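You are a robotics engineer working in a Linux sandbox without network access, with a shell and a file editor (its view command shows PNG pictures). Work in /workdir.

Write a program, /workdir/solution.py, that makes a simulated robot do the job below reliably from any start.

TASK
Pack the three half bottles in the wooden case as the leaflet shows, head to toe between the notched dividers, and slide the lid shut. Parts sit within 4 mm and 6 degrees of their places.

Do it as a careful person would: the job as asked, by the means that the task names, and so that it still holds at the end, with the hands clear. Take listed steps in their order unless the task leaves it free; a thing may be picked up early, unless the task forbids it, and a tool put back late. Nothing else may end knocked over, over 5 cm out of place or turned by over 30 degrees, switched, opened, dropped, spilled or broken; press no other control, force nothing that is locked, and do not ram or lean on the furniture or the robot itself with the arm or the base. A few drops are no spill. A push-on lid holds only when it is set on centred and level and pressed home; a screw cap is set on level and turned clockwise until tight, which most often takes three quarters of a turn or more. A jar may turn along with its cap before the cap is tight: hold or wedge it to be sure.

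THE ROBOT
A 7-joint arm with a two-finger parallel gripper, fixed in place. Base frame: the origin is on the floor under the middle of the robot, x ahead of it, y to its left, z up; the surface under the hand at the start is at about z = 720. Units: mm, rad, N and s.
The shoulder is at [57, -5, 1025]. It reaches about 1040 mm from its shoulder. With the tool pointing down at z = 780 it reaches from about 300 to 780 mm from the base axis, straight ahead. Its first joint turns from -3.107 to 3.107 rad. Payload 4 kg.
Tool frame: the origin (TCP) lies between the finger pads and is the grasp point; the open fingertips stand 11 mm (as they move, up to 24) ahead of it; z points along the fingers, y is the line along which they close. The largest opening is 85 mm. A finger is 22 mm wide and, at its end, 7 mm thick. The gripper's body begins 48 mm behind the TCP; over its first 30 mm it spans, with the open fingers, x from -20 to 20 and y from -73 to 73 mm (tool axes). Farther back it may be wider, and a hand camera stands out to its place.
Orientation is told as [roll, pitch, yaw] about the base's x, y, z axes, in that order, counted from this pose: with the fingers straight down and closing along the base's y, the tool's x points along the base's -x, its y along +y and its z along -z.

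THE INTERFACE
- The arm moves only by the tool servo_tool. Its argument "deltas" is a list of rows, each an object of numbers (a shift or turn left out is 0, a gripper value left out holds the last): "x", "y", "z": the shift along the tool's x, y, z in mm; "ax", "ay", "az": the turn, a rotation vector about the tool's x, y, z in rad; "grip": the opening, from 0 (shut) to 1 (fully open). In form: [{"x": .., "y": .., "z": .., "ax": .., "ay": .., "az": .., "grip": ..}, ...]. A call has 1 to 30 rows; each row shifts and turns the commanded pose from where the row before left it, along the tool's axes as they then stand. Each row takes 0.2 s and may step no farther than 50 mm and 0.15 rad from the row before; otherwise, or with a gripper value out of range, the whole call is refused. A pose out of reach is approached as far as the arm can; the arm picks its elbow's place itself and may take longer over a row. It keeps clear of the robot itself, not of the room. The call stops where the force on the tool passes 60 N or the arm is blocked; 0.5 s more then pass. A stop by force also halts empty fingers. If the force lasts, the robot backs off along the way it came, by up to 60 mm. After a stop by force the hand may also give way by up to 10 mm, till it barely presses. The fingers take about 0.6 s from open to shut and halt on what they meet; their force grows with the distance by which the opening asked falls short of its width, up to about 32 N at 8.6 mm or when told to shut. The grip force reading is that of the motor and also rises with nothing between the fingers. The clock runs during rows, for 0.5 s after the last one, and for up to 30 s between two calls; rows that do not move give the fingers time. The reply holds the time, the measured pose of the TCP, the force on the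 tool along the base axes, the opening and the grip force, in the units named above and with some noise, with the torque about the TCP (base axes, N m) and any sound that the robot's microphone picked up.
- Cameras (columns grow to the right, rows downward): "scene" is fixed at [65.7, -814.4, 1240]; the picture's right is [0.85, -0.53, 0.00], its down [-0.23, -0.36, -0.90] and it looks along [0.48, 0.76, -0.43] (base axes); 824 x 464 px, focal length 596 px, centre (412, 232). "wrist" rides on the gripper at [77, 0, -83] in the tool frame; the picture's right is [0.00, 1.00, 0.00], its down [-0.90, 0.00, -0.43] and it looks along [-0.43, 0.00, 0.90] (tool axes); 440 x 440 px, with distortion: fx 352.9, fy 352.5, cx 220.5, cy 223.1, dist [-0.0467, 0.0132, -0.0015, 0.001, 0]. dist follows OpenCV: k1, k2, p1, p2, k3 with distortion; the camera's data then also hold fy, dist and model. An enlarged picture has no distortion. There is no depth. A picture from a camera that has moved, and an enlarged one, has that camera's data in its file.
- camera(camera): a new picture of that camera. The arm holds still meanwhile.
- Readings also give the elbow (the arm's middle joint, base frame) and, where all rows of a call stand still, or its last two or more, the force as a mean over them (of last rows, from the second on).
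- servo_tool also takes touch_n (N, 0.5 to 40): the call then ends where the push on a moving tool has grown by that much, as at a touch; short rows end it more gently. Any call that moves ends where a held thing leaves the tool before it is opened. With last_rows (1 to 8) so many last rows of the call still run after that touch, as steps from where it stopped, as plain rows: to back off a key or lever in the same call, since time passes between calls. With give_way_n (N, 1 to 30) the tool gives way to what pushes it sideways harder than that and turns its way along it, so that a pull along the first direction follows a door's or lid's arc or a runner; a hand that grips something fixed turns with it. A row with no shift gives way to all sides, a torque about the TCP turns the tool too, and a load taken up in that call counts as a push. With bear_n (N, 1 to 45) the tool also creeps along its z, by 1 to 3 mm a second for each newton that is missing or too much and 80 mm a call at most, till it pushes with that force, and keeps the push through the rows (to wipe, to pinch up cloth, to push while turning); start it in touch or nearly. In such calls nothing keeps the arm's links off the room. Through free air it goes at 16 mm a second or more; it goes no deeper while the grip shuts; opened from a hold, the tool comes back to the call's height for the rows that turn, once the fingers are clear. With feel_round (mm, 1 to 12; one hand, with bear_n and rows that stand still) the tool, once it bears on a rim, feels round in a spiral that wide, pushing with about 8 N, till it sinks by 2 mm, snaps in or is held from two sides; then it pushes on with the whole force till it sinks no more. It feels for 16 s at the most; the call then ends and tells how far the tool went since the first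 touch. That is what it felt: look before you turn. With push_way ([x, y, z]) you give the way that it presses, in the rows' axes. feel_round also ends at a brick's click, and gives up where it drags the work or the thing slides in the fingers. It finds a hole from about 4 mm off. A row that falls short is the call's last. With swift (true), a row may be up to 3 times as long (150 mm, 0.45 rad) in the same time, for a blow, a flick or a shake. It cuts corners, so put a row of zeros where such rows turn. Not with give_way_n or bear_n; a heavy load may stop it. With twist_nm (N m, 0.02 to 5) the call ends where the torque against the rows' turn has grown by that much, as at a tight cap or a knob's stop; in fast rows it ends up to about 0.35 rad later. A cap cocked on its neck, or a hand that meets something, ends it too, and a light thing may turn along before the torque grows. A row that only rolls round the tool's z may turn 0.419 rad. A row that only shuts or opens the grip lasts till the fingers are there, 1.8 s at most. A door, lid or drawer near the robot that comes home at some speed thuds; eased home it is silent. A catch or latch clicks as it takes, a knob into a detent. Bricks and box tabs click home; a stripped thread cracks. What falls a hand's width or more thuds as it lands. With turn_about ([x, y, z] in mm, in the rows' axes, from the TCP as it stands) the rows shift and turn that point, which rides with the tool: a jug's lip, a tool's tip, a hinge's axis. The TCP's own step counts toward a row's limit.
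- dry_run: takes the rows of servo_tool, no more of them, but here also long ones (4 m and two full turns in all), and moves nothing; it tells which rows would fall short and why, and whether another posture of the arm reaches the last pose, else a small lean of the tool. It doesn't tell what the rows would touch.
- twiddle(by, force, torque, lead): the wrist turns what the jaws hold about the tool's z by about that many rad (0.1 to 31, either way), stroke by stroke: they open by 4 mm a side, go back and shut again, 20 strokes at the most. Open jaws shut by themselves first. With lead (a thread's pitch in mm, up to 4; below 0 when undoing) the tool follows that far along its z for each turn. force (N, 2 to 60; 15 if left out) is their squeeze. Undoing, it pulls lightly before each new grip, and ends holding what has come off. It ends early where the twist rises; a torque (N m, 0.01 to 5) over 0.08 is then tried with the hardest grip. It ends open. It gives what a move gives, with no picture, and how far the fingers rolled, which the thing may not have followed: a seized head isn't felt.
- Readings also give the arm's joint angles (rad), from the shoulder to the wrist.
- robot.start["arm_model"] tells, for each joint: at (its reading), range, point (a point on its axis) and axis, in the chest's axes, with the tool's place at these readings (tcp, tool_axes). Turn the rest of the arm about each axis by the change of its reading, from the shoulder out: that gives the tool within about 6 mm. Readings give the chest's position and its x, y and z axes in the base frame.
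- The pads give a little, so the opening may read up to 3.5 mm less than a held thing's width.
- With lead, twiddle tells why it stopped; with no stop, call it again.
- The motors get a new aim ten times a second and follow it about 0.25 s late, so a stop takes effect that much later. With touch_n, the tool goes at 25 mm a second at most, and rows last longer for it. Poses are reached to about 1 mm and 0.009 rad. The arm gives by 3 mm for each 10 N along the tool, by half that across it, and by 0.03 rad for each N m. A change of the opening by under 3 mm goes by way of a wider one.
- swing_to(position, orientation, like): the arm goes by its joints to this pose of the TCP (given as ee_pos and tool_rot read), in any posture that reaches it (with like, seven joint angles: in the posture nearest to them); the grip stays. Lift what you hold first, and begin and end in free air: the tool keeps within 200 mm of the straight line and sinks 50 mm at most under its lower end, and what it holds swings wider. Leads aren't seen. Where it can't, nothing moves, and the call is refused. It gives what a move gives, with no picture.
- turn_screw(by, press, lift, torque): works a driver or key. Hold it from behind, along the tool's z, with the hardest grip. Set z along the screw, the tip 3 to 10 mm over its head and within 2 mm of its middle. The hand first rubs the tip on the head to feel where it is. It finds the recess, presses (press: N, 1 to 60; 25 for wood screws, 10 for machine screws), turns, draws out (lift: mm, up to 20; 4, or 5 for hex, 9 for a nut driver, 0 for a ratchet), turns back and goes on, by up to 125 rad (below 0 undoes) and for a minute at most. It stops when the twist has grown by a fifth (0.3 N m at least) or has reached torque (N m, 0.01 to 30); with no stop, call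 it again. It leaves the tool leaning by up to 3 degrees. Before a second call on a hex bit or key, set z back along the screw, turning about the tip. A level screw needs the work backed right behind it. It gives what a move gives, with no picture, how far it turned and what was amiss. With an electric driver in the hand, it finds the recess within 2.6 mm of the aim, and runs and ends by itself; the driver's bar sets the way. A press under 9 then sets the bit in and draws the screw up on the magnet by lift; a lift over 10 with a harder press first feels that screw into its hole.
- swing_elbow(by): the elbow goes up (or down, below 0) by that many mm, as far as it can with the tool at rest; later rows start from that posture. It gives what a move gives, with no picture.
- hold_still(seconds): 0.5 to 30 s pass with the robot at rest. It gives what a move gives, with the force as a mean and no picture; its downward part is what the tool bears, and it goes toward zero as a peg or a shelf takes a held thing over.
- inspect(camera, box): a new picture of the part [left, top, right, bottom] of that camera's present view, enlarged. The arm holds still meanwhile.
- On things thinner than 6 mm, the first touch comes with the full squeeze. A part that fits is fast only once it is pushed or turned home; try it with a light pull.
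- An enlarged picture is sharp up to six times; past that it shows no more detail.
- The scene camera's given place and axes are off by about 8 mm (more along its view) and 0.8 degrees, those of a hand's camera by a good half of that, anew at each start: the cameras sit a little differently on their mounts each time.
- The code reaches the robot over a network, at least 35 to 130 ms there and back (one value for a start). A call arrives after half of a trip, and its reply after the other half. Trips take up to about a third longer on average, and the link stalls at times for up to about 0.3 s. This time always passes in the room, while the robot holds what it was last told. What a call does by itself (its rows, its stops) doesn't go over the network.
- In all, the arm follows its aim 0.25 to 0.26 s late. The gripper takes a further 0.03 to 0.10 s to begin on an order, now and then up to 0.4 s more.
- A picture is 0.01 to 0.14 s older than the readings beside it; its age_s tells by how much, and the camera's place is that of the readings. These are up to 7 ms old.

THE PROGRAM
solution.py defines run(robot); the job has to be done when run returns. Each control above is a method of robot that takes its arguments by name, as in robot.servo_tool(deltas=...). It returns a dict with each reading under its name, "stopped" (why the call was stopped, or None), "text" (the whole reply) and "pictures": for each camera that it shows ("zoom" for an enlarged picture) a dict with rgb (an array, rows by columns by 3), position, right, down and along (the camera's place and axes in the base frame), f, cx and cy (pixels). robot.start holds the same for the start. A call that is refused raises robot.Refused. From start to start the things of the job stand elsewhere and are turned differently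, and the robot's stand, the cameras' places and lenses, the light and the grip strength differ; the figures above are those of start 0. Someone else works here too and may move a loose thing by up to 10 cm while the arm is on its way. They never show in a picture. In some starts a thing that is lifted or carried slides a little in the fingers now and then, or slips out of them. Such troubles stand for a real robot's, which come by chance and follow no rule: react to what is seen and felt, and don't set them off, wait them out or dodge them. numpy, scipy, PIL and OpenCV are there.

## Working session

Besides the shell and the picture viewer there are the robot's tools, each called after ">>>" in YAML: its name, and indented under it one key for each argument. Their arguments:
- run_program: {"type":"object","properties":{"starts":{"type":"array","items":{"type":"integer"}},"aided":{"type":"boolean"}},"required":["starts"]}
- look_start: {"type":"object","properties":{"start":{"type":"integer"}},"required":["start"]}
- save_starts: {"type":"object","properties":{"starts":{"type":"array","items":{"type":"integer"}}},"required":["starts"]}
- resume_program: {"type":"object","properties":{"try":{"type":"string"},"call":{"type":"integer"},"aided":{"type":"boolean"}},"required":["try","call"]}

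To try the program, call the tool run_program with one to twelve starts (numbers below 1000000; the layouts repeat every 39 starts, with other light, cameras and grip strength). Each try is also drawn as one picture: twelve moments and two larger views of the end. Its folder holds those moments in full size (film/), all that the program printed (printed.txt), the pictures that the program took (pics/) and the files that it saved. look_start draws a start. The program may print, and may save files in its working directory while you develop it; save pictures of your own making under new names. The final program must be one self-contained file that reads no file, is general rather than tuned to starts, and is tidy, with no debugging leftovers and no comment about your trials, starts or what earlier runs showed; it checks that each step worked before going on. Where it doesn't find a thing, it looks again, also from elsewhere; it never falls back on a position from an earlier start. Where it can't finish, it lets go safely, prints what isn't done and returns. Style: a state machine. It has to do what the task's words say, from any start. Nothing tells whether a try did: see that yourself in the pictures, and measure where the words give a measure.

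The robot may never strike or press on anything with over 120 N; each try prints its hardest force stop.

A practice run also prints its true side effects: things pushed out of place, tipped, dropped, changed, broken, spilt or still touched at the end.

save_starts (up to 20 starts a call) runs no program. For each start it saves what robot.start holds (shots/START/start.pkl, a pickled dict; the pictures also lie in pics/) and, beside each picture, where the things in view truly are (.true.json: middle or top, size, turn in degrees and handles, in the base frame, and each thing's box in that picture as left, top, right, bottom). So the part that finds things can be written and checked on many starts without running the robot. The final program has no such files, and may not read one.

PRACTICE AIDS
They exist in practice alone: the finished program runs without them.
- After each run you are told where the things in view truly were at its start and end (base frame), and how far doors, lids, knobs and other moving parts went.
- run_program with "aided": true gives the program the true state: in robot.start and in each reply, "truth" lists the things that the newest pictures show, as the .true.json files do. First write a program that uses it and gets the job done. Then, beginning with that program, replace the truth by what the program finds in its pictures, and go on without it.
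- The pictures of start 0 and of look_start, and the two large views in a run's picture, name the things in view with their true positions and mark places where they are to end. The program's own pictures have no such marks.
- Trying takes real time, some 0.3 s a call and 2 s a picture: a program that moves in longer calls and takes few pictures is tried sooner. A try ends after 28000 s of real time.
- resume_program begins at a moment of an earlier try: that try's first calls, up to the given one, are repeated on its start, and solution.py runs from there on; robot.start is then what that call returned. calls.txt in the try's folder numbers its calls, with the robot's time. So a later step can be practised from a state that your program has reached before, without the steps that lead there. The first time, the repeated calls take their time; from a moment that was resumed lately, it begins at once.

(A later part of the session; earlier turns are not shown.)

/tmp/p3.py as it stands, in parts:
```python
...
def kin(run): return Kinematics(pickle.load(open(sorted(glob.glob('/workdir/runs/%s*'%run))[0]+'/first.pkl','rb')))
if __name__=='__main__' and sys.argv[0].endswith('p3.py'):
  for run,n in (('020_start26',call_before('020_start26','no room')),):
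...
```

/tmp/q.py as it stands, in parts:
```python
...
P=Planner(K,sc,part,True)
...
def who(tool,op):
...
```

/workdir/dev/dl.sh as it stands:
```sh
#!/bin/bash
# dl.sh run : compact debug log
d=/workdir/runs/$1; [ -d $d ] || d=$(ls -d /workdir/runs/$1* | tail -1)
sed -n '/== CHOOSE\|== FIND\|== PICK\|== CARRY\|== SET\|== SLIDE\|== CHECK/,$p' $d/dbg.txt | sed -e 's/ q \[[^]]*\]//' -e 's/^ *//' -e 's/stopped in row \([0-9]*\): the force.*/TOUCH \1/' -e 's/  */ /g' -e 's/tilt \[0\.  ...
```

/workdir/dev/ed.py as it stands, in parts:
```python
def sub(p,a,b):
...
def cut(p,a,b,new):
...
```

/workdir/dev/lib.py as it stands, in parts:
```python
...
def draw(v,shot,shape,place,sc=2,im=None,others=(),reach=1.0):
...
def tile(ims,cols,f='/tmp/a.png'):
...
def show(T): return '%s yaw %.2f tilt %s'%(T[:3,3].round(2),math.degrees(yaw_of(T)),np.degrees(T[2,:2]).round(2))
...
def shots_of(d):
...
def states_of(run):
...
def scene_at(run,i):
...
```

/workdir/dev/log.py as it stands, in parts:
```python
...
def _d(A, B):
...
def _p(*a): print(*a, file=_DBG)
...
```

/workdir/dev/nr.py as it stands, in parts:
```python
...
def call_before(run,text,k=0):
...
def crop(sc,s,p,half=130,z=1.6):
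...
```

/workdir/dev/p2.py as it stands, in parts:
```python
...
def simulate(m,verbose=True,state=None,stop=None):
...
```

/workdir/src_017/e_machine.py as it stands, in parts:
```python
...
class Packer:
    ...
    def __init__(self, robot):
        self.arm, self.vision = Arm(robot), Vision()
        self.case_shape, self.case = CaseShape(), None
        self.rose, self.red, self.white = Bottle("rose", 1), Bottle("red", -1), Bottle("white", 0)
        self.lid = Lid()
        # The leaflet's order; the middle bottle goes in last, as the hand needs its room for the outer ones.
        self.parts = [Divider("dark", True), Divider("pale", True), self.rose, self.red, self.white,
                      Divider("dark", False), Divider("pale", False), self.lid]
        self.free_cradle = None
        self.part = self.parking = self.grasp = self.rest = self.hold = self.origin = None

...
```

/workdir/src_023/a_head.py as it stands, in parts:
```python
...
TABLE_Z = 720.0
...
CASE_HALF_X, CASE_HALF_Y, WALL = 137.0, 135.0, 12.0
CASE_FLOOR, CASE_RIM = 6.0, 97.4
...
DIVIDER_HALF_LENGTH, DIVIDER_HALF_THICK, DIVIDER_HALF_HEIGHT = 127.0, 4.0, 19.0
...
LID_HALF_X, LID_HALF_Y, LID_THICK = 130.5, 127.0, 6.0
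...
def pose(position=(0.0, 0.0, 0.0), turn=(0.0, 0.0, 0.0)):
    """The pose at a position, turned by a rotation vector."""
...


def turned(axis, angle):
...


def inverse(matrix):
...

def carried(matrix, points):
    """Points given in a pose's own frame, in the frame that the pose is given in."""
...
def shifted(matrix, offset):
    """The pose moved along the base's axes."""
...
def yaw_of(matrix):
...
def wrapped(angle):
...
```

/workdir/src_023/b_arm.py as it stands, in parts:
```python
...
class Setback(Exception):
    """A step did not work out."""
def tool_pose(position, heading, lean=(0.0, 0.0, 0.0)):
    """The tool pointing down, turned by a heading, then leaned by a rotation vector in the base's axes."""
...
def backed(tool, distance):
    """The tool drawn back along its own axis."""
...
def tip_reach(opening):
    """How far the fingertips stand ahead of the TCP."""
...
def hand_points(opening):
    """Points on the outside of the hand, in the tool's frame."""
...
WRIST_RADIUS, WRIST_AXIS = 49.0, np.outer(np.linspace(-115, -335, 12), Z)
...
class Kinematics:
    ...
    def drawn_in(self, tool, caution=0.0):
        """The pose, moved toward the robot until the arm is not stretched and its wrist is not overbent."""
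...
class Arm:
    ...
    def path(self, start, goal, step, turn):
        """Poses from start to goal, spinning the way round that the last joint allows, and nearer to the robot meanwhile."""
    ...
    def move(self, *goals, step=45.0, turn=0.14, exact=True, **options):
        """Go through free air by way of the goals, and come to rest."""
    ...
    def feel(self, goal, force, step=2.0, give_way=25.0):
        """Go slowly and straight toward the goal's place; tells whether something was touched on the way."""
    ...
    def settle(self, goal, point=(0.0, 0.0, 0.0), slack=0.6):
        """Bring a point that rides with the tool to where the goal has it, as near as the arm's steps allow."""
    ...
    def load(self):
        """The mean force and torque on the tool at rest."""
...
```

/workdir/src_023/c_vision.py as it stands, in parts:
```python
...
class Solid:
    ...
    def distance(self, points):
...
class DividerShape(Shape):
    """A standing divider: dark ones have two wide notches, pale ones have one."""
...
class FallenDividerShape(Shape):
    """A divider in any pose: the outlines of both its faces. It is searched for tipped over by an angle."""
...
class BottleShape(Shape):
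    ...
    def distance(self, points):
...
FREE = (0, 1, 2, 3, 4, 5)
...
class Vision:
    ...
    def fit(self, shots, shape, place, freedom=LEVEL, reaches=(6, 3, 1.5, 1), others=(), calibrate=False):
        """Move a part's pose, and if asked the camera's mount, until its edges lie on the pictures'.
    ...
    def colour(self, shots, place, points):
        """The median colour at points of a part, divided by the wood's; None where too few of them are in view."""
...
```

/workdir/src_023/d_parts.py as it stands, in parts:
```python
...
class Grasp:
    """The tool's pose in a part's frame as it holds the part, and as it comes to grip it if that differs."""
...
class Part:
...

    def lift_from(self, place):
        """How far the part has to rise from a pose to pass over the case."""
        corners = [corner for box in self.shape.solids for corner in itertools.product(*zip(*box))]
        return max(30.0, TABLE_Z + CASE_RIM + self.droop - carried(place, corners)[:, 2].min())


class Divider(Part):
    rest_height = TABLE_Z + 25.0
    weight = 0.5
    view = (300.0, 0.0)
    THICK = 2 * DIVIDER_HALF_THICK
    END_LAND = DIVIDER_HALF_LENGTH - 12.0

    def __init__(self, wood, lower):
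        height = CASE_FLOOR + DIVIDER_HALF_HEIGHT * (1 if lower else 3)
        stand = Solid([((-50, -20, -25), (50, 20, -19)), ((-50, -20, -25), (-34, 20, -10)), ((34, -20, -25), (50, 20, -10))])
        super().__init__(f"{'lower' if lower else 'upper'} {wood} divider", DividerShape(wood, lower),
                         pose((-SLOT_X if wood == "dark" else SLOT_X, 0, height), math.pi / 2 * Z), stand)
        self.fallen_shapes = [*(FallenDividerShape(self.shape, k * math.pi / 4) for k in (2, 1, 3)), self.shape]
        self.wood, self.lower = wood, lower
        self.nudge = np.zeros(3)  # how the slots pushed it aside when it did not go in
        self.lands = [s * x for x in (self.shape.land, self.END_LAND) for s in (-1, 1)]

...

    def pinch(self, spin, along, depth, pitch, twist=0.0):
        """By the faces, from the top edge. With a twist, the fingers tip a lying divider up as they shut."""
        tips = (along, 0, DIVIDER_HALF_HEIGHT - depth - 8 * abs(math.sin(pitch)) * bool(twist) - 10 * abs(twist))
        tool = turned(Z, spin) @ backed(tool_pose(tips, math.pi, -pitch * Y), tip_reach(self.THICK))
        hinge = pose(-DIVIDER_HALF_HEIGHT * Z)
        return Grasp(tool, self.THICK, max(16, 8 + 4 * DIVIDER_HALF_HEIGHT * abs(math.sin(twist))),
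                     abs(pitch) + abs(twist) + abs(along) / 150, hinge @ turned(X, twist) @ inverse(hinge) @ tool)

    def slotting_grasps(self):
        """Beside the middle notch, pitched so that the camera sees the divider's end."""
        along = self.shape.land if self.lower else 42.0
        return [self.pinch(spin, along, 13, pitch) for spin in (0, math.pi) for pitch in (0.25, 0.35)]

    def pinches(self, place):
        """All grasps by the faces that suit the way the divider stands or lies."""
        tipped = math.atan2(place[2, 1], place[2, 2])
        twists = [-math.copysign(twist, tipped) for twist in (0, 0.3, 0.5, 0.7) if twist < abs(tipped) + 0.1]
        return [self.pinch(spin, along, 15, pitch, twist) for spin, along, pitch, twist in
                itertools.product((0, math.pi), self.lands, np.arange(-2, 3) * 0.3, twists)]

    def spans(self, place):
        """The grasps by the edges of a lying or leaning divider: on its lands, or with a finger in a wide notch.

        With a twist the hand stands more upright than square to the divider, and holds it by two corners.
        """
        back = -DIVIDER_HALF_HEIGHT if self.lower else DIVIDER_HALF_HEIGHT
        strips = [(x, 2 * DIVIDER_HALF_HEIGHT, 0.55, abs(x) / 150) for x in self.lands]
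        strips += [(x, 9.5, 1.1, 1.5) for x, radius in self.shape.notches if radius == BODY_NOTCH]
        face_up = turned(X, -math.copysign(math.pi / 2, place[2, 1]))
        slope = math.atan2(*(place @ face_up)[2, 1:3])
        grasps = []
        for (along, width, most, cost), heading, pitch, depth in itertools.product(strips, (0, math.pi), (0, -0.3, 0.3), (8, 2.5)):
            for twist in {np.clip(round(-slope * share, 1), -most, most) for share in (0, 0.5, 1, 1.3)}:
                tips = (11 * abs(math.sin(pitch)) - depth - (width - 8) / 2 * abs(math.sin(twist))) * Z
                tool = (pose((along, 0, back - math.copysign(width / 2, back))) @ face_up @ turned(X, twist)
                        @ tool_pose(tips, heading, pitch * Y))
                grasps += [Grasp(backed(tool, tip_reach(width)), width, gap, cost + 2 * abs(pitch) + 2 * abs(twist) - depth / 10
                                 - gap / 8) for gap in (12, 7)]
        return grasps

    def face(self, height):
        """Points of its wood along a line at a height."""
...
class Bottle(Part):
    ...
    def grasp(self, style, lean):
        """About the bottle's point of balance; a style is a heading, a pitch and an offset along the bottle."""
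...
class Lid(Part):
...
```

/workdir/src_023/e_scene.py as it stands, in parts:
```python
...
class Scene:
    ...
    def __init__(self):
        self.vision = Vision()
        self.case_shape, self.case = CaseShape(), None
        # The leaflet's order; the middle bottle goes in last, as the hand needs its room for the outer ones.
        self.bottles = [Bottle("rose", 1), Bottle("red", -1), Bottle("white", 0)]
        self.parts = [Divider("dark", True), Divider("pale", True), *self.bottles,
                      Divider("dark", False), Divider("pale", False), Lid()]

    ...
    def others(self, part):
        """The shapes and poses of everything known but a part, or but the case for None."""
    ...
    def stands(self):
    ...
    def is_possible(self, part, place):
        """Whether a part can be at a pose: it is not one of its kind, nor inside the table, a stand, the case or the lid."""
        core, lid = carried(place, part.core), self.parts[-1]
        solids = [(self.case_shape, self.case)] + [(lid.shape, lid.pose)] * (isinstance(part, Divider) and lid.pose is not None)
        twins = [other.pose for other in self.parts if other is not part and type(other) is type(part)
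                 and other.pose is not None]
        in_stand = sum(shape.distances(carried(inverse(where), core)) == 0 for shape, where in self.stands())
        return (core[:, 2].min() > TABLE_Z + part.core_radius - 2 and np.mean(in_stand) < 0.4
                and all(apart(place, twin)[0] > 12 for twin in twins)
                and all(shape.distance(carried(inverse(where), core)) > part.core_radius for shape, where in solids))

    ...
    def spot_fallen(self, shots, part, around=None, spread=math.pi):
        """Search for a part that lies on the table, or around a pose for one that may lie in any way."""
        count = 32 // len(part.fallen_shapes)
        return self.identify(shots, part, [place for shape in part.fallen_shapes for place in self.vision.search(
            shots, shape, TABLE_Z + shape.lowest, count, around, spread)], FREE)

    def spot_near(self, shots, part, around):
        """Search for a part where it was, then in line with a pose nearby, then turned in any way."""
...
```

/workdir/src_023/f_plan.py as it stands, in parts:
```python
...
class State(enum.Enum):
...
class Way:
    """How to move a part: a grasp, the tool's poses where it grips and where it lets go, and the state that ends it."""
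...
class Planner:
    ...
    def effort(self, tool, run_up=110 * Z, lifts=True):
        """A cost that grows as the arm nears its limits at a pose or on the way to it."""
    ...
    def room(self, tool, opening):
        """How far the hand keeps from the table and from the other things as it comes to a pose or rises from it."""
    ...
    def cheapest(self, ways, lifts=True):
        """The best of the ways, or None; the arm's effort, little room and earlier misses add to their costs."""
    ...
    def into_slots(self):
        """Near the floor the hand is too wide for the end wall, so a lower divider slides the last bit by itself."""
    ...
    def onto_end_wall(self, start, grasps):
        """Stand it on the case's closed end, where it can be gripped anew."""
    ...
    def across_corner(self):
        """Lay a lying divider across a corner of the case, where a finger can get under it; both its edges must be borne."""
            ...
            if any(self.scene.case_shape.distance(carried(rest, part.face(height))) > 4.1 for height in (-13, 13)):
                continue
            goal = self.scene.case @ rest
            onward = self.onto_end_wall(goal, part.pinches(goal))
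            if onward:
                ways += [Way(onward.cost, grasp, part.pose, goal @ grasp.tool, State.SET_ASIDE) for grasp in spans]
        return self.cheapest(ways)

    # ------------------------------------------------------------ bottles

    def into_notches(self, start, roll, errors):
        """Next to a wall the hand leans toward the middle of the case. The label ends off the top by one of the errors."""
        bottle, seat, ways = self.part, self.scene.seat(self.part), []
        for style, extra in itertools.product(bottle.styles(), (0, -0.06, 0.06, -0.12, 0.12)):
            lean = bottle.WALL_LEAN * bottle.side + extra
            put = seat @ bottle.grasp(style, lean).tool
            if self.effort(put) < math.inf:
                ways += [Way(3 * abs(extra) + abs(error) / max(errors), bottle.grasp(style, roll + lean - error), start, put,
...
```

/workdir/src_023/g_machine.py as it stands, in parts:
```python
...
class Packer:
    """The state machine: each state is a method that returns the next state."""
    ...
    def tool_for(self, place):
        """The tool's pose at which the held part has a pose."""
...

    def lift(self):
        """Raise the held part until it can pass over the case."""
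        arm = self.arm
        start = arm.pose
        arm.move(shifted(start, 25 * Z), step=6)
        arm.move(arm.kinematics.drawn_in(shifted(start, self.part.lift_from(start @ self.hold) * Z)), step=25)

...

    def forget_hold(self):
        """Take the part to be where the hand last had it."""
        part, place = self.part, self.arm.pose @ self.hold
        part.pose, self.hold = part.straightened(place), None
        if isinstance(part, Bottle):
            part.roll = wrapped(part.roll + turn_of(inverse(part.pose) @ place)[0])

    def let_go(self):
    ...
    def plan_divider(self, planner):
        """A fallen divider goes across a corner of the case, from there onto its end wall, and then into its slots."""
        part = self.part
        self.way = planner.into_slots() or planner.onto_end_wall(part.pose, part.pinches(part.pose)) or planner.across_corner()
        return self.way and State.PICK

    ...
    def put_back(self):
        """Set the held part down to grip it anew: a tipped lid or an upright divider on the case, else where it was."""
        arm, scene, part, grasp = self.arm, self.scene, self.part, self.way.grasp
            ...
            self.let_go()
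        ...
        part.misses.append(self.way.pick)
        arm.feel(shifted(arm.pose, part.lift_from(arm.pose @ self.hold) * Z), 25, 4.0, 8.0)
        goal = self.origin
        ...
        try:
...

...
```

```bash
cd /workdir && cat >> /tmp/q.py <<'EOF'
g=R[0][1];g2=R[1][1]
lying=turned(X, math.copysign(math.pi / 2, part.pose[2, 1]))
for side, inset, spin in itertools.product((-1, 1), (38, 50, 68), (0, math.pi)):
    middle = (WALL / 2 + inset - CASE_HALF_X, side * (CASE_HALF_Y - WALL / 2 - inset), CASE_RIM + DIVIDER_HALF_THICK)
    rest = pose(middle, (side * math.pi / 4 + spin) * Z) @ lying
    bad=any(sc.case_shape.distance(carried(rest, part.face(height))) > 4.1 for height in (-13, 13))
    goal=sc.case@rest;on=P.onto_end_wall(goal, part.pinches(goal))
    print(side,inset,round(spin),bad,on and round(on.cost,2),[(round(P.effort(goal@h.tool),2),(goal@h.tool)[:3,2].round(2),who(goal@h.tool,h.release)[0]) for h in (g,g2)])
print(P.room(part.pose@g.tool,g.width))
EOF
python3 /tmp/q.py | tail -13 | sed 's/np.float64//g; s/array//g'; for r in 1 4 6 9 11 13 14 16 17 21 23 24; do grep -h "^ *way" runs/023_start$r/dbg.txt | grep SET_ASIDE; done | awk '{print $4}' | sort -n | awk '{a[NR]=$1} END{print NR, a[1], a[int(NR/2)], a[int(NR*0.9)], a[NR]}'
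```

```text
-1 38 0 True 0.88 [(inf, ([-0.37,  0.37, -0.85]), ((2.2), 'case')), (inf, ([-0.37,  0.37, -0.85]), ((2.2), 'case'))]
-1 38 3 False None [(inf, ([ 0.37, -0.37, -0.85]), ((13.8), 'case')), ((0.04), ([ 0.37, -0.37, -0.85]), ((13.8), 'case'))]
-1 50 0 True 0.89 [(inf, ([-0.37,  0.37, -0.85]), ((0.0), 'case')), (inf, ([-0.37,  0.37, -0.85]), ((0.0), 'case'))]
-1 50 3 True None [(inf, ([ 0.37, -0.37, -0.85]), ((7.1), 'case')), (0, ([ 0.37, -0.37, -0.85]), ((7.1), 'case'))]
-1 68 0 False 1.17 [(inf, ([-0.37,  0.37, -0.85]), ((0.0), 'case')), (inf, ([-0.37,  0.37, -0.85]), ((0.0), 'case'))]
-1 68 3 True None [(inf, ([ 0.37, -0.37, -0.85]), ((7.0), 'case')), (0, ([ 0.37, -0.37, -0.85]), ((7.0), 'case'))]
1 38 0 False None [(inf, ([-0.37, -0.37, -0.85]), ((8.3), 'white bottle')), (inf, ([-0.37, -0.37, -0.85]), ((8.3), 'white bottle'))]
1 38 3 True None [(0, ([ 0.37,  0.37, -0.85]), ((1.7), 'case')), (inf, ([ 0.37,  0.37, -0.85]), ((1.7), 'case'))]
1 50 0 True None [(inf, ([-0.37, -0.37, -0.85]), ((5.3), 'white bottle')), (inf, ([-0.37, -0.37, -0.85]), ((5.3), 'white bottle'))]
1 50 3 True None [(0, ([ 0.37,  0.37, -0.85]), ((0.0), 'case')), (inf, ([ 0.37,  0.37, -0.85]), ((0.0), 'case'))]
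1 68 0 True None [(inf, ([-0.37, -0.37, -0.85]), ((7.3), 'case')), (inf, ([-0.37, -0.37, -0.85]), ((7.3), 'case'))]
1 68 3 False None [(0, ([ 0.37,  0.37, -0.85]), ((0.0), 'case')), (inf, ([ 0.37,  0.37, -0.85]), ((0.0), 'case'))]
3.1393823026022574
72 -1.10 0.77 1.12 1.72
```

```bash
cd /workdir && cat > /tmp/q2.py <<'EOF'
exec(open('/tmp/p3.py').read().replace("if __name__=='__main__' and sys.argv[0].endswith('p3.py')","if 0"))
run='023_start13';S=shots_of(run);sc,part,d=scene_at(run,225)
T=pose((518.3,232.5,739),math.radians(83.5)*Z);ims=[]
for ids in ([227,229,231,233],[243,245,247,249]):
  shots=[S[i] for i in ids]
  for st in (0,1):
    oth=[(o.boxes,w) for o,w in sc.others(part)]+st*[(o.solids,w) for o,w in sc.stands()]
    for sh in (part.fallen_shapes[0],part.shape):
        f=sc.vision.fit(shots,sh,T,FREE,(3,2,1),oth);print(ids,st,type(sh).__name__,show(f.pose),round(f.share,2),f.seen,round(f.weakest,2))
  for s in shots:
    im=draw(sc.vision,s,part.fallen_shapes[0],T,1,others=oth);ims.append(im)
tile(ims,4)
EOF
python3 /tmp/q2.py; cat /tmp/v7.py
```

```text
[227, 229, 231, 233] 0 FallenDividerShape [517.73 233.5  738.52] yaw 83.52 tilt [0.14 0.96] 0.58 294 0.5
[227, 229, 231, 233] 0 DividerShape [518.01 233.   738.54] yaw 83.50 tilt [-0.01 -0.1 ] 0.59 506 0.59
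[227, 229, 231, 233] 1 FallenDividerShape [517.73 233.5  738.52] yaw 83.52 tilt [0.14 0.96] 0.58 294 0.5
[227, 229, 231, 233] 1 DividerShape [518.01 233.   738.54] yaw 83.50 tilt [-0.01 -0.1 ] 0.59 506 0.59
[243, 245, 247, 249] 0 FallenDividerShape [518.49 232.44 736.16] yaw 83.48 tilt [0.31 0.36] 0.61 236 0.62
[243, 245, 247, 249] 0 DividerShape [518.48 233.64 736.48] yaw 83.49 tilt [0.18 0.38] 0.59 393 0.54
[243, 245, 247, 249] 1 FallenDividerShape [518.49 232.44 736.16] yaw 83.48 tilt [0.31 0.36] 0.61 236 0.62
[243, 245, 247, 249] 1 DividerShape [518.48 233.64 736.48] yaw 83.49 tilt [0.18 0.38] 0.59 393 0.54
exec(open('/workdir/dev/p2.py').read())
# path feasibility
def check(m,w,p):
    K=m.arm.kinematics;A=Arm.__new__(Arm);A.kinematics=K
    hold=inverse(w.grasp.tool)
    up=K.drawn_in(shifted(w.grip,p.lift_from(w.grip@hold)*Z))
    if isinstance(p,Lid): goal=m.scene.case@p.in_grooves(-12,89)@w.grasp.tool
    else: goal=K.drawn_in(shifted(w.put,p.lift_from(w.goal)*Z))
    A.reply={'joint angles':[0]*6+[K.angles(up)[2]]}
    ps=A.path(up,goal,30,0.12)
    a=np.array([K.angles(q) for q in ps]);tq=max(K.shoulder_torque(q,e,p.weight) for q,e in zip(ps,a[:,0]))
    K2=K.drawn_in;K.drawn_in=lambda t:t;raw=A.path(up,goal,30,0.12);K.drawn_in=K2
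    dr=max(apart(x,y)[0] for x,y in zip(ps,raw))
    bad=a[:,0].max()>K.limits[3]-0.03 or a[:,1].max()>K.limits[5]-0.05 or np.abs(a[:,2]).max()>2.95 or dr>40 or tq>38 or a[:,1].min()<0.1
    if bad: print('   ',p.name,w.state.name,'elbow %.2f..%.2f wrist %.2f..%.2f roll %.2f drawn %.0f tq %.1f'%(a[:,0].min(),a[:,0].max(),a[:,1].min(),a[:,1].max(),np.abs(a[:,2]).max(),dr,tq))
old=Packer.plan
def plan(m):
    s=old(m)
    if s is State.PICK and m.way.state is not State.ROLL_BOTTLE: check(m,m.way,m.part)
    return s
Packer.plan=plan
for st in map(int,sys.argv[1:]): print(st,simulate(fake(st),False),flush=True)
```

View /tmp/a.png

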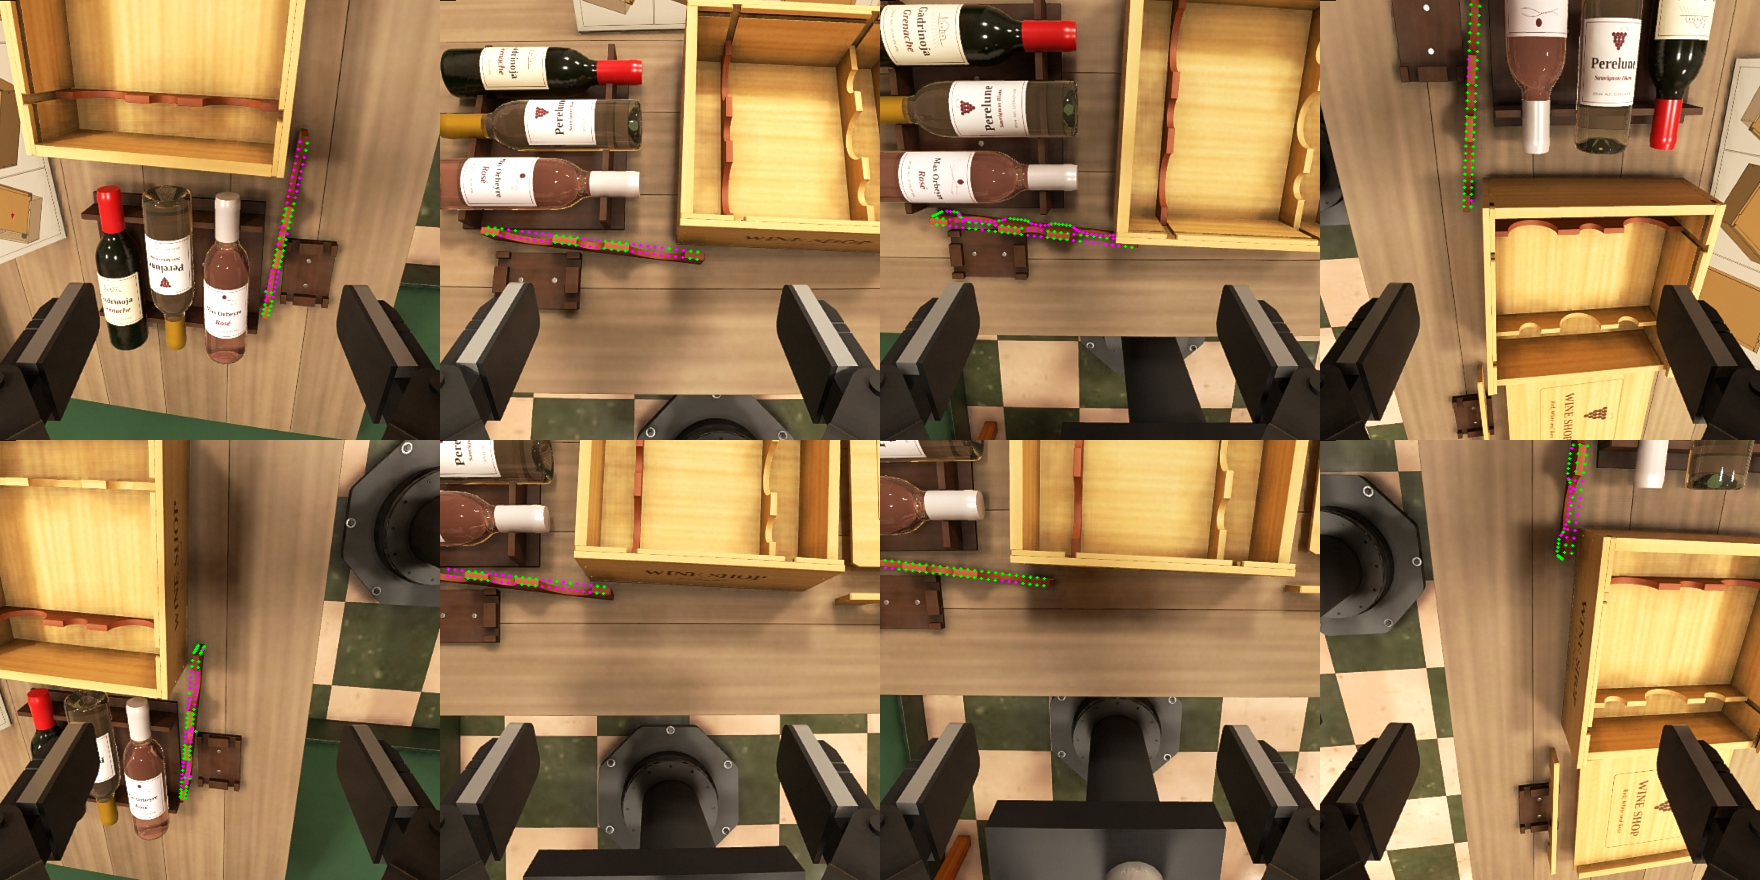

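```bash
cd /workdir && cat > /tmp/q2.py <<'EOF'
exec(open('/tmp/p3.py').read().replace("if __name__=='__main__' and sys.argv[0].endswith('p3.py')","if 0"))
run='023_start16';S=shots_of(run);sc,part,d=scene_at(run,432)
print([t for i in (434,438,442,444) for t in S[i].truth if 'narrow' in t['name'] and t['centre'][1]>100])
tile([crop(sc,S[i],np.array([501,137,791.]),150,1.45) for i in (434,438,442,444)],4)
EOF
python3 /tmp/q2.py;  dev/dl.sh 023_start16 | sed -n '/== SEARCH upper pale divider call 432/,/send 445/p' | grep "^fit" | sort -k13 -r | awk '/share 0\.[5-9]/' | head -8 | cut -c1-150
```

```text
[{'name': 'narrow notched divider', 'centre': [501.0, 137.0, 791.0], 'size': [254.0, 8.0, 38.0], 'yaw': -179.0, 'tilt': 22, 'foot_top_z': [725.0, 856.0]}, {'name': 'narrow notched divider', 'centre': [501.0, 137.0, 791.0], 'size': [254.0, 8.0, 38.0], 'yaw': -179.0, 'tilt': 22, 'foot_top_z': [725.0, 856.0]}, {'name': 'narrow notched divider', 'centre': [501.0, 137.0, 791.0], 'size': [254.0, 8.0, 38.0], 'yaw': -179.0, 'tilt': 22, 'foot_top_z': [725.0, 856.0]}, {'name': 'narrow notched divider', 'centre': [501.0, 137.0, 791.0], 'size': [254.0, 8.0, 38.0], 'yaw': -179.0, 'tilt': 22, 'foot_top_z': [725.0, 856.0]}]
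fit upper pale divider [374.9 49.5 798.4] yaw 90.09 tilt [0. 1.3] share 0.86/174 wk 0.00 d [-6.8 1. 3.4] [ 1.3 -0. 0.7]
fit upper pale divider [374.9 49.5 798.4] yaw 90.08 tilt [0. 1.5] share 0.86/174 wk 0.00 d [-0. 0. 4.] [ 0.1 0. -0. ]
fit upper pale divider [375. 49.5 798.5] yaw 90.08 tilt [0. 0.9] share 0.86/174 wk 0.00 d [-0. -0.1 -4. ] [-0.4 0. -0. ]
fit upper pale divider [374. 49.2 795.7] yaw 89.59 tilt [0.6 0.5] share 0.78/86 wk 0.00 d [-0.2 -3.1 -2.7] [-0.8 -0.5 -0.5]
fit upper pale divider [375.1 80.4 798.5] yaw 90.05 tilt [0.1 0.4] share 0.71/207 wk 0.00 d [-3.6 0.8 3.8] [0.5 7.9 0.6]
fit upper pale divider [374.7 85.7 798.4] yaw 90.05 tilt [0.1 1.6] share 0.71/206 wk 0.00 d [1.6 1.2 3. ] [1.7 7.9 0.6]
fit upper pale divider [498.2 152.6 815.6] yaw 179.86 tilt [-0.5 57.1] share 0.61/405 wk 0.49 d [ 0.1 -0.1 0. ] [13.6 -0. -0.1]
fit upper pale divider [498.2 152.6 815.6] yaw 179.86 tilt [-0.5 57.1] share 0.61/405 wk 0.49 d [ 0.1 -0.1 0. ] [13.6 -0. -0.1]
```

View /tmp/a.png

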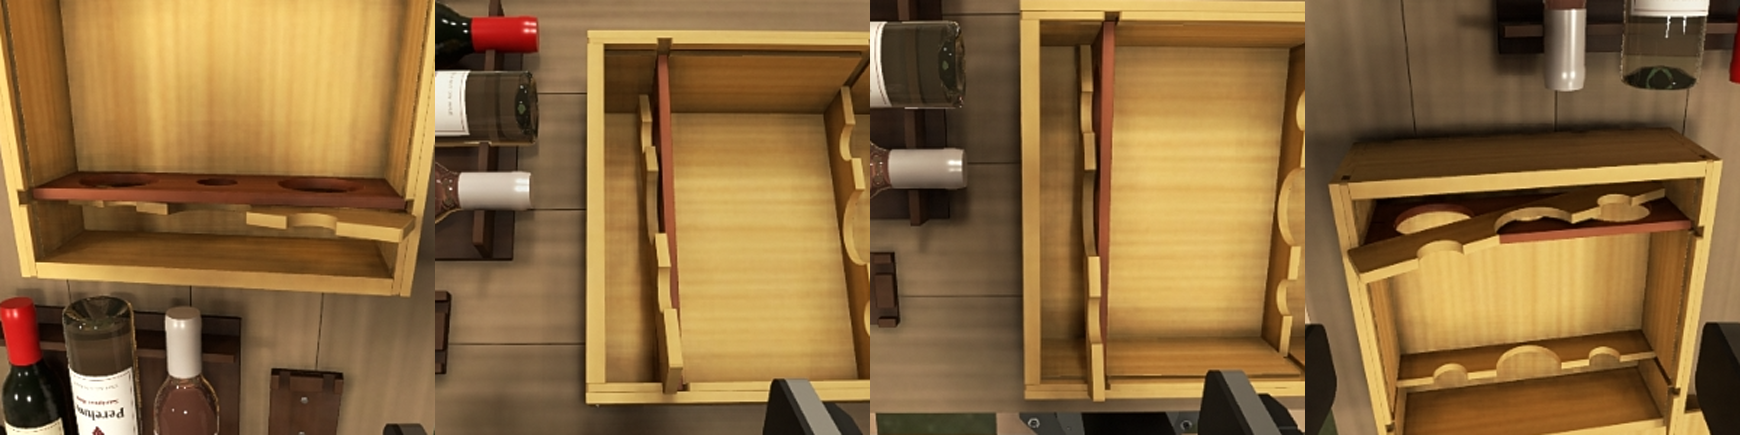

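```bash
cd /workdir && cat > /tmp/e.py <<'EOF'
exec(open('/workdir/dev/ed.py').read())
cut('d_parts.py','''    def lift_from(self, place):''','''class Divider(Part):''','''    def lowest(self, place):
        """The height of its lowest point at a pose."""
        return carried(place, [corner for box in self.shape.solids for corner in itertools.product(*zip(*box))])[:, 2].min()


''')
sub('d_parts.py','''        self.fallen_shapes = [*(FallenDividerShape(self.shape, k * math.pi / 4) for k in (2, 1, 3)), self.shape]
''','''        upside_down = DividerShape(wood, not lower)
        upside_down.posture = turned(X, math.pi)
        self.fallen_shapes = [*(FallenDividerShape(self.shape, k * math.pi / 4) for k in (2, 1, 3)), self.shape, upside_down]
''')
cut('d_parts.py','''    def pinch(self, spin''','''    def slotting_grasps''','''    def pinch(self, spin, along, depth, pitch, twist=0.0, flip=0.0):
        """By the faces, from the top edge unless flipped. With a twist, the fingers tip a lying divider up as they shut."""
        tips = (along, 0, DIVIDER_HALF_HEIGHT - depth - 8 * abs(math.sin(pitch)) * bool(twist) - 10 * abs(twist))
        tool = turned(X, flip) @ turned(Z, spin) @ backed(tool_pose(tips, math.pi, -pitch * Y), tip_reach(self.THICK))
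        hinge = turned(X, flip) @ pose(-DIVIDER_HALF_HEIGHT * Z)
        return Grasp(tool, self.THICK, max(16, 8 + 4 * DIVIDER_HALF_HEIGHT * abs(math.sin(twist))),
                     abs(pitch) + abs(twist) + abs(along) / 150, hinge @ turned(X, twist) @ inverse(hinge) @ tool)

''')
cut('d_parts.py','''    def pinches(self, place):''','''    def spans(self''','''    def pinches(self, place, flip=0.0):
        """All grasps by the faces that suit the way the divider stands or lies."""
        tipped = wrapped(math.atan2(place[2, 1], place[2, 2]) + flip)
        twists = [-math.copysign(twist, tipped) for twist in (0, 0.3, 0.5, 0.7) if twist < abs(tipped) + 0.1]
        return [self.pinch(spin, along, 15, pitch, twist, flip) for spin, along, pitch, twist in
                itertools.product((0, math.pi), self.lands, np.arange(-2, 3) * 0.3, twists)]

''')
sub('e_scene.py','''        count = 32 // len(part.fallen_shapes)''','''        count = 35 // len(part.fallen_shapes)''')
sub('e_scene.py','''        self.parts = [Divider("dark", True), Divider("pale", True), *self.bottles,
                      Divider("dark", False), Divider("pale", False), Lid()]''','''        self.lid = Lid()
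        self.parts = [Divider("dark", True), Divider("pale", True), *self.bottles,
                      Divider("dark", False), Divider("pale", False), self.lid]''')
sub('e_scene.py','''core, lid = carried(place, part.core), self.parts[-1]''','''core, lid = carried(place, part.core), self.lid''')
sub('f_plan.py','''    # ------------------------------------------------------------ bottles
''','''    def onto_lid(self):
        """Lay it flat on the lid; one that stands on the wrong edge is leaned over there so that it tips."""
        part, ways = self.part, []
        side = math.copysign(math.pi / 2, part.pose[2, 1])
        spans, pinches = part.spans(part.pose), part.pinches(part.pose, math.pi)
        for (grasps, tipped), eighths in itertools.product(((spans, side), (pinches, math.pi - 0.5), (pinches, math.pi + 0.5)),
                                                           (-3, -2, -1, 1, 2, 3)):
            posture = turned(Z, eighths * math.pi / 4) @ turned(X, tipped)
            goal = self.scene.lid.pose @ shifted(posture, (-8, 0, LID_THICK - part.lowest(posture)))
            ways += [Way(0, grasp, part.pose, goal @ grasp.tool, State.SET_ASIDE) for grasp in grasps]
        return self.cheapest(ways)

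    # ------------------------------------------------------------ bottles
''')
sub('g_machine.py','''        self.way = planner.into_slots() or planner.onto_end_wall(part.pose, part.pinches(part.pose)) or planner.across_corner()
''','''        self.way = (planner.into_slots() or planner.onto_end_wall(part.pose, part.pinches(part.pose))
                    or planner.across_corner() or planner.onto_lid())
''')
cut('g_machine.py','''    def lift(self):''','''    def forget_hold''','''    def shortfall(self, tool):
        """How far the tool has to rise from a pose for the hand and the held part to pass over the case."""
        hand = min(carried(tool, hand_points(self.way.grasp.width))[:, 2].min(),
                   carried(tool, WRIST_AXIS)[:, 2].min() - WRIST_RADIUS)
        return TABLE_Z + CASE_RIM - min(self.part.lowest(tool @ self.hold) - self.part.droop, hand - 25)

    def raised(self, tool):
        return self.arm.kinematics.drawn_in(shifted(tool, max(30.0, self.shortfall(tool)) * Z))

    def lift(self):
        start = self.arm.pose
        self.arm.move(shifted(start, 25 * Z), step=6)
        self.arm.move(self.raised(start), step=25)

    def bring_over(self, goal):
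        """Carry the held part to above a pose, higher up if it would dip as it turns."""
        arm, above = self.arm, self.raised(self.tool_for(goal))
        dip = max(map(self.shortfall, arm.path(arm.pose, above, 30, 0.12)))
        detour = [arm.kinematics.drawn_in(shifted(end, dip * Z)) for end in (arm.pose, above) if dip > 14]
        arm.move(*detour, above, step=30, turn=0.12)

    def set_down(self, goal):
        """Lower the held part to a pose until it is borne, and let go. An end that hangs low is levelled on the way."""
        arm, tool = self.arm, self.tool_for(goal)
        middle = self.hold[:3, 3]
        arm.settle(shifted(tool, (arm.pose - tool)[2, 3] * Z), middle, 0.9)
        free = arm.load()[0][2]
        if not arm.feel(shifted(tool, 14 * Z), 4, 4.0) and arm.reply["wrist_force"][2] < free + 2:
            arm.settle(shifted(tool, 14 * Z), middle)
        for _ in range(6):
            if arm.load()[0][2] > free + 4.5:
                break
            if not arm.feel(shifted(tool, -22 * Z), 5, 1.0):
                raise Setback("nothing bears it")
        _p('    at', _d(goal, arm.pose @ self.hold))  #DBG
        if arm.pose[2, 3] > tool[2, 3] + 25:
            raise Setback("it met something on the way down")
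        self.let_go()

''')
sub('g_machine.py','''        arm.feel(shifted(arm.pose, part.lift_from(arm.pose @ self.hold) * Z), 25, 4.0, 8.0)''',
'''        arm.feel(shifted(arm.pose, max(30.0, self.shortfall(arm.pose)) * Z), 25, 4.0, 8.0)''')
EOF
python3 /tmp/e.py; grep -n "lift_from\|parts\[-1\]" src/*.py; cat > /tmp/q3.py <<'EOF'
exec(open('/tmp/p3.py').read().replace("if __name__=='__main__' and sys.argv[0].endswith('p3.py')","if 0"))
rim=[(x,s*131.5,CASE_RIM) for x in range(-120,121,20) for s in (-1,1)]
def setup(run,n):
    S=shots_of(run);sc,part,d=scene_at(run,n);n1,_,f=states_of(run)[1];D=pickle.load(open(f,'rb'))
    sc.vision.wood=sc.vision.colour([S[i] for i in S if i<=n1][:8],D['case'],rim)
    return S,sc,part
def plan(run,sc,part):
    m=Packer.__new__(Packer);m.scene=sc;m.part=part;m.hindered=m.way=m.hold=m.origin=None
    m.arm=types.SimpleNamespace(kinematics=kin(run));print(simulate(m,True,State.PLAN,part))
if sys.argv[0].endswith('q3.py'):
  for run,n,ids in (('023_start13',225,[227,229,231,233]),('023_start16',432,[434,438,442,444])):
    S,sc,part=setup(run,n);t=time.time()
    f=sc.spot_near([S[i] for i in ids],part,pose((*part.pose[:2,3],780),yaw_of(part.pose)*Z))
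    print(run,f and (show(f.pose),f.pose[2,2],f.share,f.seen),time.time()-t)
    if f: part.pose=f.pose;plan(run,sc,part)
  run='023_start23';S,sc,part=setup(run,call_before(run,'no room'));plan(run,sc,part)
EOF
python3 /tmp/q3.py
```

```text
023_start13 ('[517.9  233.44 738.8 ] yaw 83.48 tilt [ 0.18 -0.43]', np.float64(-0.9999669118449316), np.float64(0.9493975903614458), 415) 159.62765383720398
  upper dark divider   SET_ASIDE    cost 0.20 g [ 29.   0. -28.] z [-0.01  0.   -1.  ] [ 0.34  0.34 -0.88] m 0.45 0.80 to [ 666. -306.  771.] yaw 135 roll 0.00 5.2s
  upper dark divider   SET_ASIDE    cost 0.20 g [ 29.   0. -28.] z [ 0.34  0.34 -0.88] [ 0.34  0.34 -0.88] m 0.80 0.80 to [ 666. -306.  771.] yaw 135 roll 0.00 4.1s
  upper dark divider   SET_ASIDE    cost 0.20 g [ 29.   0. -28.] z [ 0.34  0.34 -0.88] [ 0.34  0.34 -0.88] m 0.80 0.80 to [ 666. -306.  771.] yaw 135 roll 0.00 3.7s
  upper dark divider   SET_ASIDE    cost 0.20 g [ 29.   0. -28.] z [ 0.34  0.34 -0.88] [ 0.34  0.34 -0.88] m 0.80 0.80 to [ 666. -306.  771.] yaw 135 roll 0.00 4.0s
  upper dark divider   SET_ASIDE    cost 0.20 g [ 29.   0. -28.] z [ 0.34  0.34 -0.88] [ 0.34  0.34 -0.88] m 0.80 0.80 to [ 666. -306.  771.] yaw 135 roll 0.00 3.9s
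  upper dark divider   SET_ASIDE    cost 0.20 g [ 29.   0. -28.] z [ 0.34  0.34 -0.88] [ 0.34  0.34 -0.88] m 0.80 0.80 to [ 666. -306.  771.] yaw 135 roll 0.00 4.5s
  upper dark divider   SET_ASIDE    cost 0.20 g [ 29.   0. -28.] z [ 0.34  0.34 -0.88] [ 0.34  0.34 -0.88] m 0.80 0.80 to [ 666. -306.  771.] yaw 135 roll 0.00 4.8s
  upper dark divider   SET_ASIDE    cost 0.20 g [ 29.   0. -28.] z [ 0.34  0.34 -0.88] [ 0.34  0.34 -0.88] m 0.80 0.80 to [ 666. -306.  771.] yaw 135 roll 0.00 4.7s
  upper dark divider   SET_ASIDE    cost 0.20 g [ 29.   0. -28.] z [ 0.34  0.34 -0.88] [ 0.34  0.34 -0.88] m 0.80 0.80 to [ 666. -306.  771.] yaw 135 roll 0.00 4.5s
  upper dark divider   SET_ASIDE    cost 0.20 g [ 29.   0. -28.] z [ 0.34  0.34 -0.88] [ 0.34  0.34 -0.88] m 0.80 0.80 to [ 666. -306.  771.] yaw 135 roll 0.00 4.1s
  upper dark divider   SET_ASIDE    cost 0.20 g [ 29.   0. -28.] z [ 0.34  0.34 -0.88] [ 0.34  0.34 -0.88] m 0.80 0.80 to [ 666. -306.  771.] yaw 135 roll 0.00 3.9s
  upper dark divider   SET_ASIDE    cost 0.20 g [ 29.   0. -28.] z [ 0.34  0.34 -0.88] [ 0.34  0.34 -0.88] m 0.80 0.80 to [ 666. -306.  771.] yaw 135 roll 0.00 4.1s
  upper dark divider   SET_ASIDE    cost 0.20 g [ 29.   0. -28.] z [ 0.34  0.34 -0.88] [ 0.34  0.34 -0.88] m 0.80 0.80 to [ 666. -306.  771.] yaw 135 roll 0.00 3.7s
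  upper dark divider   SET_ASIDE    cost 0.20 g [ 29.   0. -28.] z [ 0.34  0.34 -0.88] [ 0.34  0.34 -0.88] m 0.80 0.80 to [ 666. -306.  771.] yaw 135 roll 0.00 3.6s
  upper dark divider   SET_ASIDE    cost 0.20 g [ 29.   0. -28.] z [ 0.34  0.34 -0.88] [ 0.34  0.34 -0.88] m 0.80 0.80 to [ 666. -306.  771.] yaw 135 roll 0.00 3.6s
  upper dark divider   SET_ASIDE    cost 0.20 g [ 29.   0. -28.] z [ 0.34  0.34 -0.88] [ 0.34  0.34 -0.88] m 0.80 0.80 to [ 666. -306.  771.] yaw 135 roll 0.00 3.6s
  upper dark divider   SET_ASIDE    cost 0.20 g [ 29.   0. -28.] z [ 0.34  0.34 -0.88] [ 0.34  0.34 -0.88] m 0.80 0.80 to [ 666. -306.  771.] yaw 135 roll 0.00 3.6s
  upper dark divider   SET_ASIDE    cost 0.20 g [ 29.   0. -28.] z [ 0.34  0.34 -0.88] [ 0.34  0.34 -0.88] m 0.80 0.80 to [ 666. -306.  771.] yaw 135 roll 0.00 4.1s
  upper dark divider   SET_ASIDE    cost 0.20 g [ 29.   0. -28.] z [ 0.34  0.34 -0.88] [ 0.34  0.34 -0.88] m 0.80 0.80 to [ 666. -306.  771.] yaw 135 roll 0.00 3.7s
  upper dark divider   SET_ASIDE    cost 0.20 g [ 29.   0. -28.] z [ 0.34  0.34 -0.88] [ 0.34  0.34 -0.88] m 0.80 0.80 to [ 666. -306.  771.] yaw 135 roll 0.00 3.7s
  upper dark divider   SET_ASIDE    cost 0.20 g [ 29.   0. -28.] z [ 0.34  0.34 -0.88] [ 0.34  0.34 -0.88] m 0.80 0.80 to [ 666. -306.  771.] yaw 135 roll 0.00 3.7s
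  upper dark divider   SET_ASIDE    cost 0.20 g [ 29.   0. -28.] z [ 0.34  0.34 -0.88] [ 0.34  0.34 -0.88] m 0.80 0.80 to [ 666. -306.  771.] yaw 135 roll 0.00 3.6s
  upper dark divider   SET_ASIDE    cost 0.20 g [ 29.   0. -28.] z [ 0.34  0.34 -0.88] [ 0.34  0.34 -0.88] m 0.80 0.80 to [ 666. -306.  771.] yaw 135 roll 0.00 3.6s
  upper dark divider   SET_ASIDE    cost 0.20 g [ 29.   0. -28.] z [ 0.34  0.34 -0.88] [ 0.34  0.34 -0.88] m 0.80 0.80 to [ 666. -306.  771.] yaw 135 roll 0.00 3.6s
  upper dark divider   SET_ASIDE    cost 0.20 g [ 29.   0. -28.] z [ 0.34  0.34 -0.88] [ 0.34  0.34 -0.88] m 0.80 0.80 to [ 666. -306.  771.] yaw 135 roll 0.00 3.6s
upp* upp* upp* upp* upp* upp* upp* upp* upp* upp* upp* upp* upp* upp* upp* upp* upp* upp* upp* upp* upp* upp* upp* upp* upp* | FINISH 99s
023_start16 ('[500.9  136.23 790.64] yaw 1.15 tilt [-21.41  -0.3 ]', np.float64(-0.9275291329893106), np.float64(0.9146919431279621), 422) 142.5196852684021
  upper pale divider   SET_ASIDE    cost 0.30 g [-44.  -0. -28.] z [-0.37 -0.   -0.93] [-0.34 -0.34 -0.88] m 0.68 0.55 to [ 617. -256.  771.] yaw -45 roll 0.00 7.7s
  upper pale divider   SET_ASIDE    cost 3.60 g [ 0. 10. -5.] z [-0.02 -0.02 -1.  ] [-0.64  0.62 -0.45] m 0.81 0.28 to [430. 129. 821.] yaw -134 roll 0.00 8.0s
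  upper pale divider   SET_ASIDE    cost 0.89 g [-115.   -0.   28.] z [ 0.72 -0.7  -0.  ] [-0. -0. -1.] m 0.28 0.49 to [508. 179. 836.] yaw 1 roll 0.00 0.3s
  upper pale divider   SLOT_DIVIDER cost 0.84 g [36. -0. 29.] z [ 0.25  0.   -0.97] [ 0.25  0.   -0.97] m 0.38 0.14 to [510. -31. 783.] yaw 1 roll 0.00 0.0s
upp* upp* upp* up0 | CHOOSE 16s
  upper dark divider   SET_ASIDE    cost 1.27 g [115.  -0. -25.] z [ 0.68 -0.   -0.73] [ 0.34 -0.34 -0.88] m 0.43 0.33 to [ 666. -306.  771.] yaw 45 roll 0.00 6.4s
  upper dark divider   SET_ASIDE    cost 0.43 g [ 30.  -0. -28.] z [ 0.34 -0.34 -0.88] [-0.   -0.48 -0.88] m 0.18 0.70 to [ 666. -306.  771.] yaw -0 roll 0.00 2.2s
  upper dark divider   SET_ASIDE    cost 0.20 g [-29.  -0. -28.] z [-0.   -0.48 -0.88] [-0.   -0.48 -0.88] m 0.69 0.69 to [ 666. -306.  771.] yaw -0 roll 0.00 2.5s
  upper dark divider   SET_ASIDE    cost 0.20 g [-29.  -0. -28.] z [-0.   -0.48 -0.88] [-0.   -0.48 -0.88] m 0.69 0.69 to [ 666. -306.  771.] yaw -0 roll 0.00 2.6s
  upper dark divider   SET_ASIDE    cost 0.20 g [-29.  -0. -28.] z [-0.   -0.48 -0.88] [-0.   -0.48 -0.88] m 0.69 0.69 to [ 666. -306.  771.] yaw -0 roll 0.00 2.5s
  upper dark divider   SET_ASIDE    cost 0.20 g [-29.  -0. -28.] z [-0.   -0.48 -0.88] [-0.   -0.48 -0.88] m 0.69 0.69 to [ 666. -306.  771.] yaw -0 roll 0.00 2.5s
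  upper dark divider   SET_ASIDE    cost 0.20 g [-29.  -0. -28.] z [-0.   -0.48 -0.88] [-0.   -0.48 -0.88] m 0.69 0.69 to [ 666. -306.  771.] yaw -0 roll 0.00 2.4s
  upper dark divider   SET_ASIDE    cost 0.20 g [-29.  -0. -28.] z [-0.   -0.48 -0.88] [-0.   -0.48 -0.88] m 0.69 0.69 to [ 666. -306.  771.] yaw -0 roll 0.00 2.5s
  upper dark divider   SET_ASIDE    cost 0.20 g [-29.  -0. -28.] z [-0.   -0.48 -0.88] [-0.   -0.48 -0.88] m 0.69 0.69 to [ 666. -306.  771.] yaw -0 roll 0.00 2.4s
  upper dark divider   SET_ASIDE    cost 0.20 g [-29.  -0. -28.] z [-0.   -0.48 -0.88] [-0.   -0.48 -0.88] m 0.69 0.69 to [ 666. -306.  771.] yaw -0 roll 0.00 2.4s
  upper dark divider   SET_ASIDE    cost 0.20 g [-29.  -0. -28.] z [-0.   -0.48 -0.88] [-0.   -0.48 -0.88] m 0.69 0.69 to [ 666. -306.  771.] yaw -0 roll 0.00 2.5s
  upper dark divider   SET_ASIDE    cost 0.20 g [-29.  -0. -28.] z [-0.   -0.48 -0.88] [-0.   -0.48 -0.88] m 0.69 0.69 to [ 666. -306.  771.] yaw -0 roll 0.00 2.3s
  upper dark divider   SET_ASIDE    cost 0.20 g [-29.  -0. -28.] z [-0.   -0.48 -0.88] [-0.   -0.48 -0.88] m 0.69 0.69 to [ 666. -306.  771.] yaw -0 roll 0.00 2.4s
  upper dark divider   SET_ASIDE    cost 0.20 g [-29.  -0. -28.] z [-0.   -0.48 -0.88] [-0.   -0.48 -0.88] m 0.69 0.69 to [ 666. -306.  771.] yaw -0 roll 0.00 2.3s
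  upper dark divider   SET_ASIDE    cost 0.20 g [-29.  -0. -28.] z [-0.   -0.48 -0.88] [-0.   -0.48 -0.88] m 0.69 0.69 to [ 666. -306.  771.] yaw -0 roll 0.00 2.3s
  upper dark divider   SET_ASIDE    cost 0.20 g [-29.  -0. -28.] z [-0.   -0.48 -0.88] [-0.   -0.48 -0.88] m 0.69 0.69 to [ 666. -306.  771.] yaw -0 roll 0.00 2.3s
  upper dark divider   SET_ASIDE    cost 0.20 g [-29.  -0. -28.] z [-0.   -0.48 -0.88] [-0.   -0.48 -0.88] m 0.69 0.69 to [ 666. -306.  771.] yaw -0 roll 0.00 2.3s
  upper dark divider   SET_ASIDE    cost 0.20 g [-29.  -0. -28.] z [-0.   -0.48 -0.88] [-0.   -0.48 -0.88] m 0.69 0.69 to [ 666. -306.  771.] yaw -0 roll 0.00 2.3s
  upper dark divider   SET_ASIDE    cost 0.20 g [-29.  -0. -28.] z [-0.   -0.48 -0.88] [-0.   -0.48 -0.88] m 0.69 0.69 to [ 666. -306.  771.] yaw -0 roll 0.00 2.4s
  upper dark divider   SET_ASIDE    cost 0.20 g [-29.  -0. -28.] z [-0.   -0.48 -0.88] [-0.   -0.48 -0.88] m 0.69 0.69 to [ 666. -306.  771.] yaw -0 roll 0.00 2.4s
  upper dark divider   SET_ASIDE    cost 0.20 g [-29.  -0. -28.] z [-0.   -0.48 -0.88] [-0.   -0.48 -0.88] m 0.69 0.69 to [ 666. -306.  771.] yaw -0 roll 0.00 2.5s
  upper dark divider   SET_ASIDE    cost 0.20 g [-29.  -0. -28.] z [-0.   -0.48 -0.88] [-0.   -0.48 -0.88] m 0.69 0.69 to [ 666. -306.  771.] yaw -0 roll 0.00 2.5s
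  upper dark divider   SET_ASIDE    cost 0.20 g [-29.  -0. -28.] z [-0.   -0.48 -0.88] [-0.   -0.48 -0.88] m 0.69 0.69 to [ 666. -306.  771.] yaw -0 roll 0.00 2.3s
  upper dark divider   SET_ASIDE    cost 0.20 g [-29.  -0. -28.] z [-0.   -0.48 -0.88] [-0.   -0.48 -0.88] m 0.69 0.69 to [ 666. -306.  771.] yaw -0 roll 0.00 2.3s
  upper dark divider   SET_ASIDE    cost 0.20 g [-29.  -0. -28.] z [-0.   -0.48 -0.88] [-0.   -0.48 -0.88] m 0.69 0.69 to [ 666. -306.  771.] yaw -0 roll 0.00 2.4s
upp* upp* upp* upp* upp* upp* upp* upp* upp* upp* upp* upp* upp* upp* upp* upp* upp* upp* upp* upp* upp* upp* upp* upp* upp* | FINISH 64s
```

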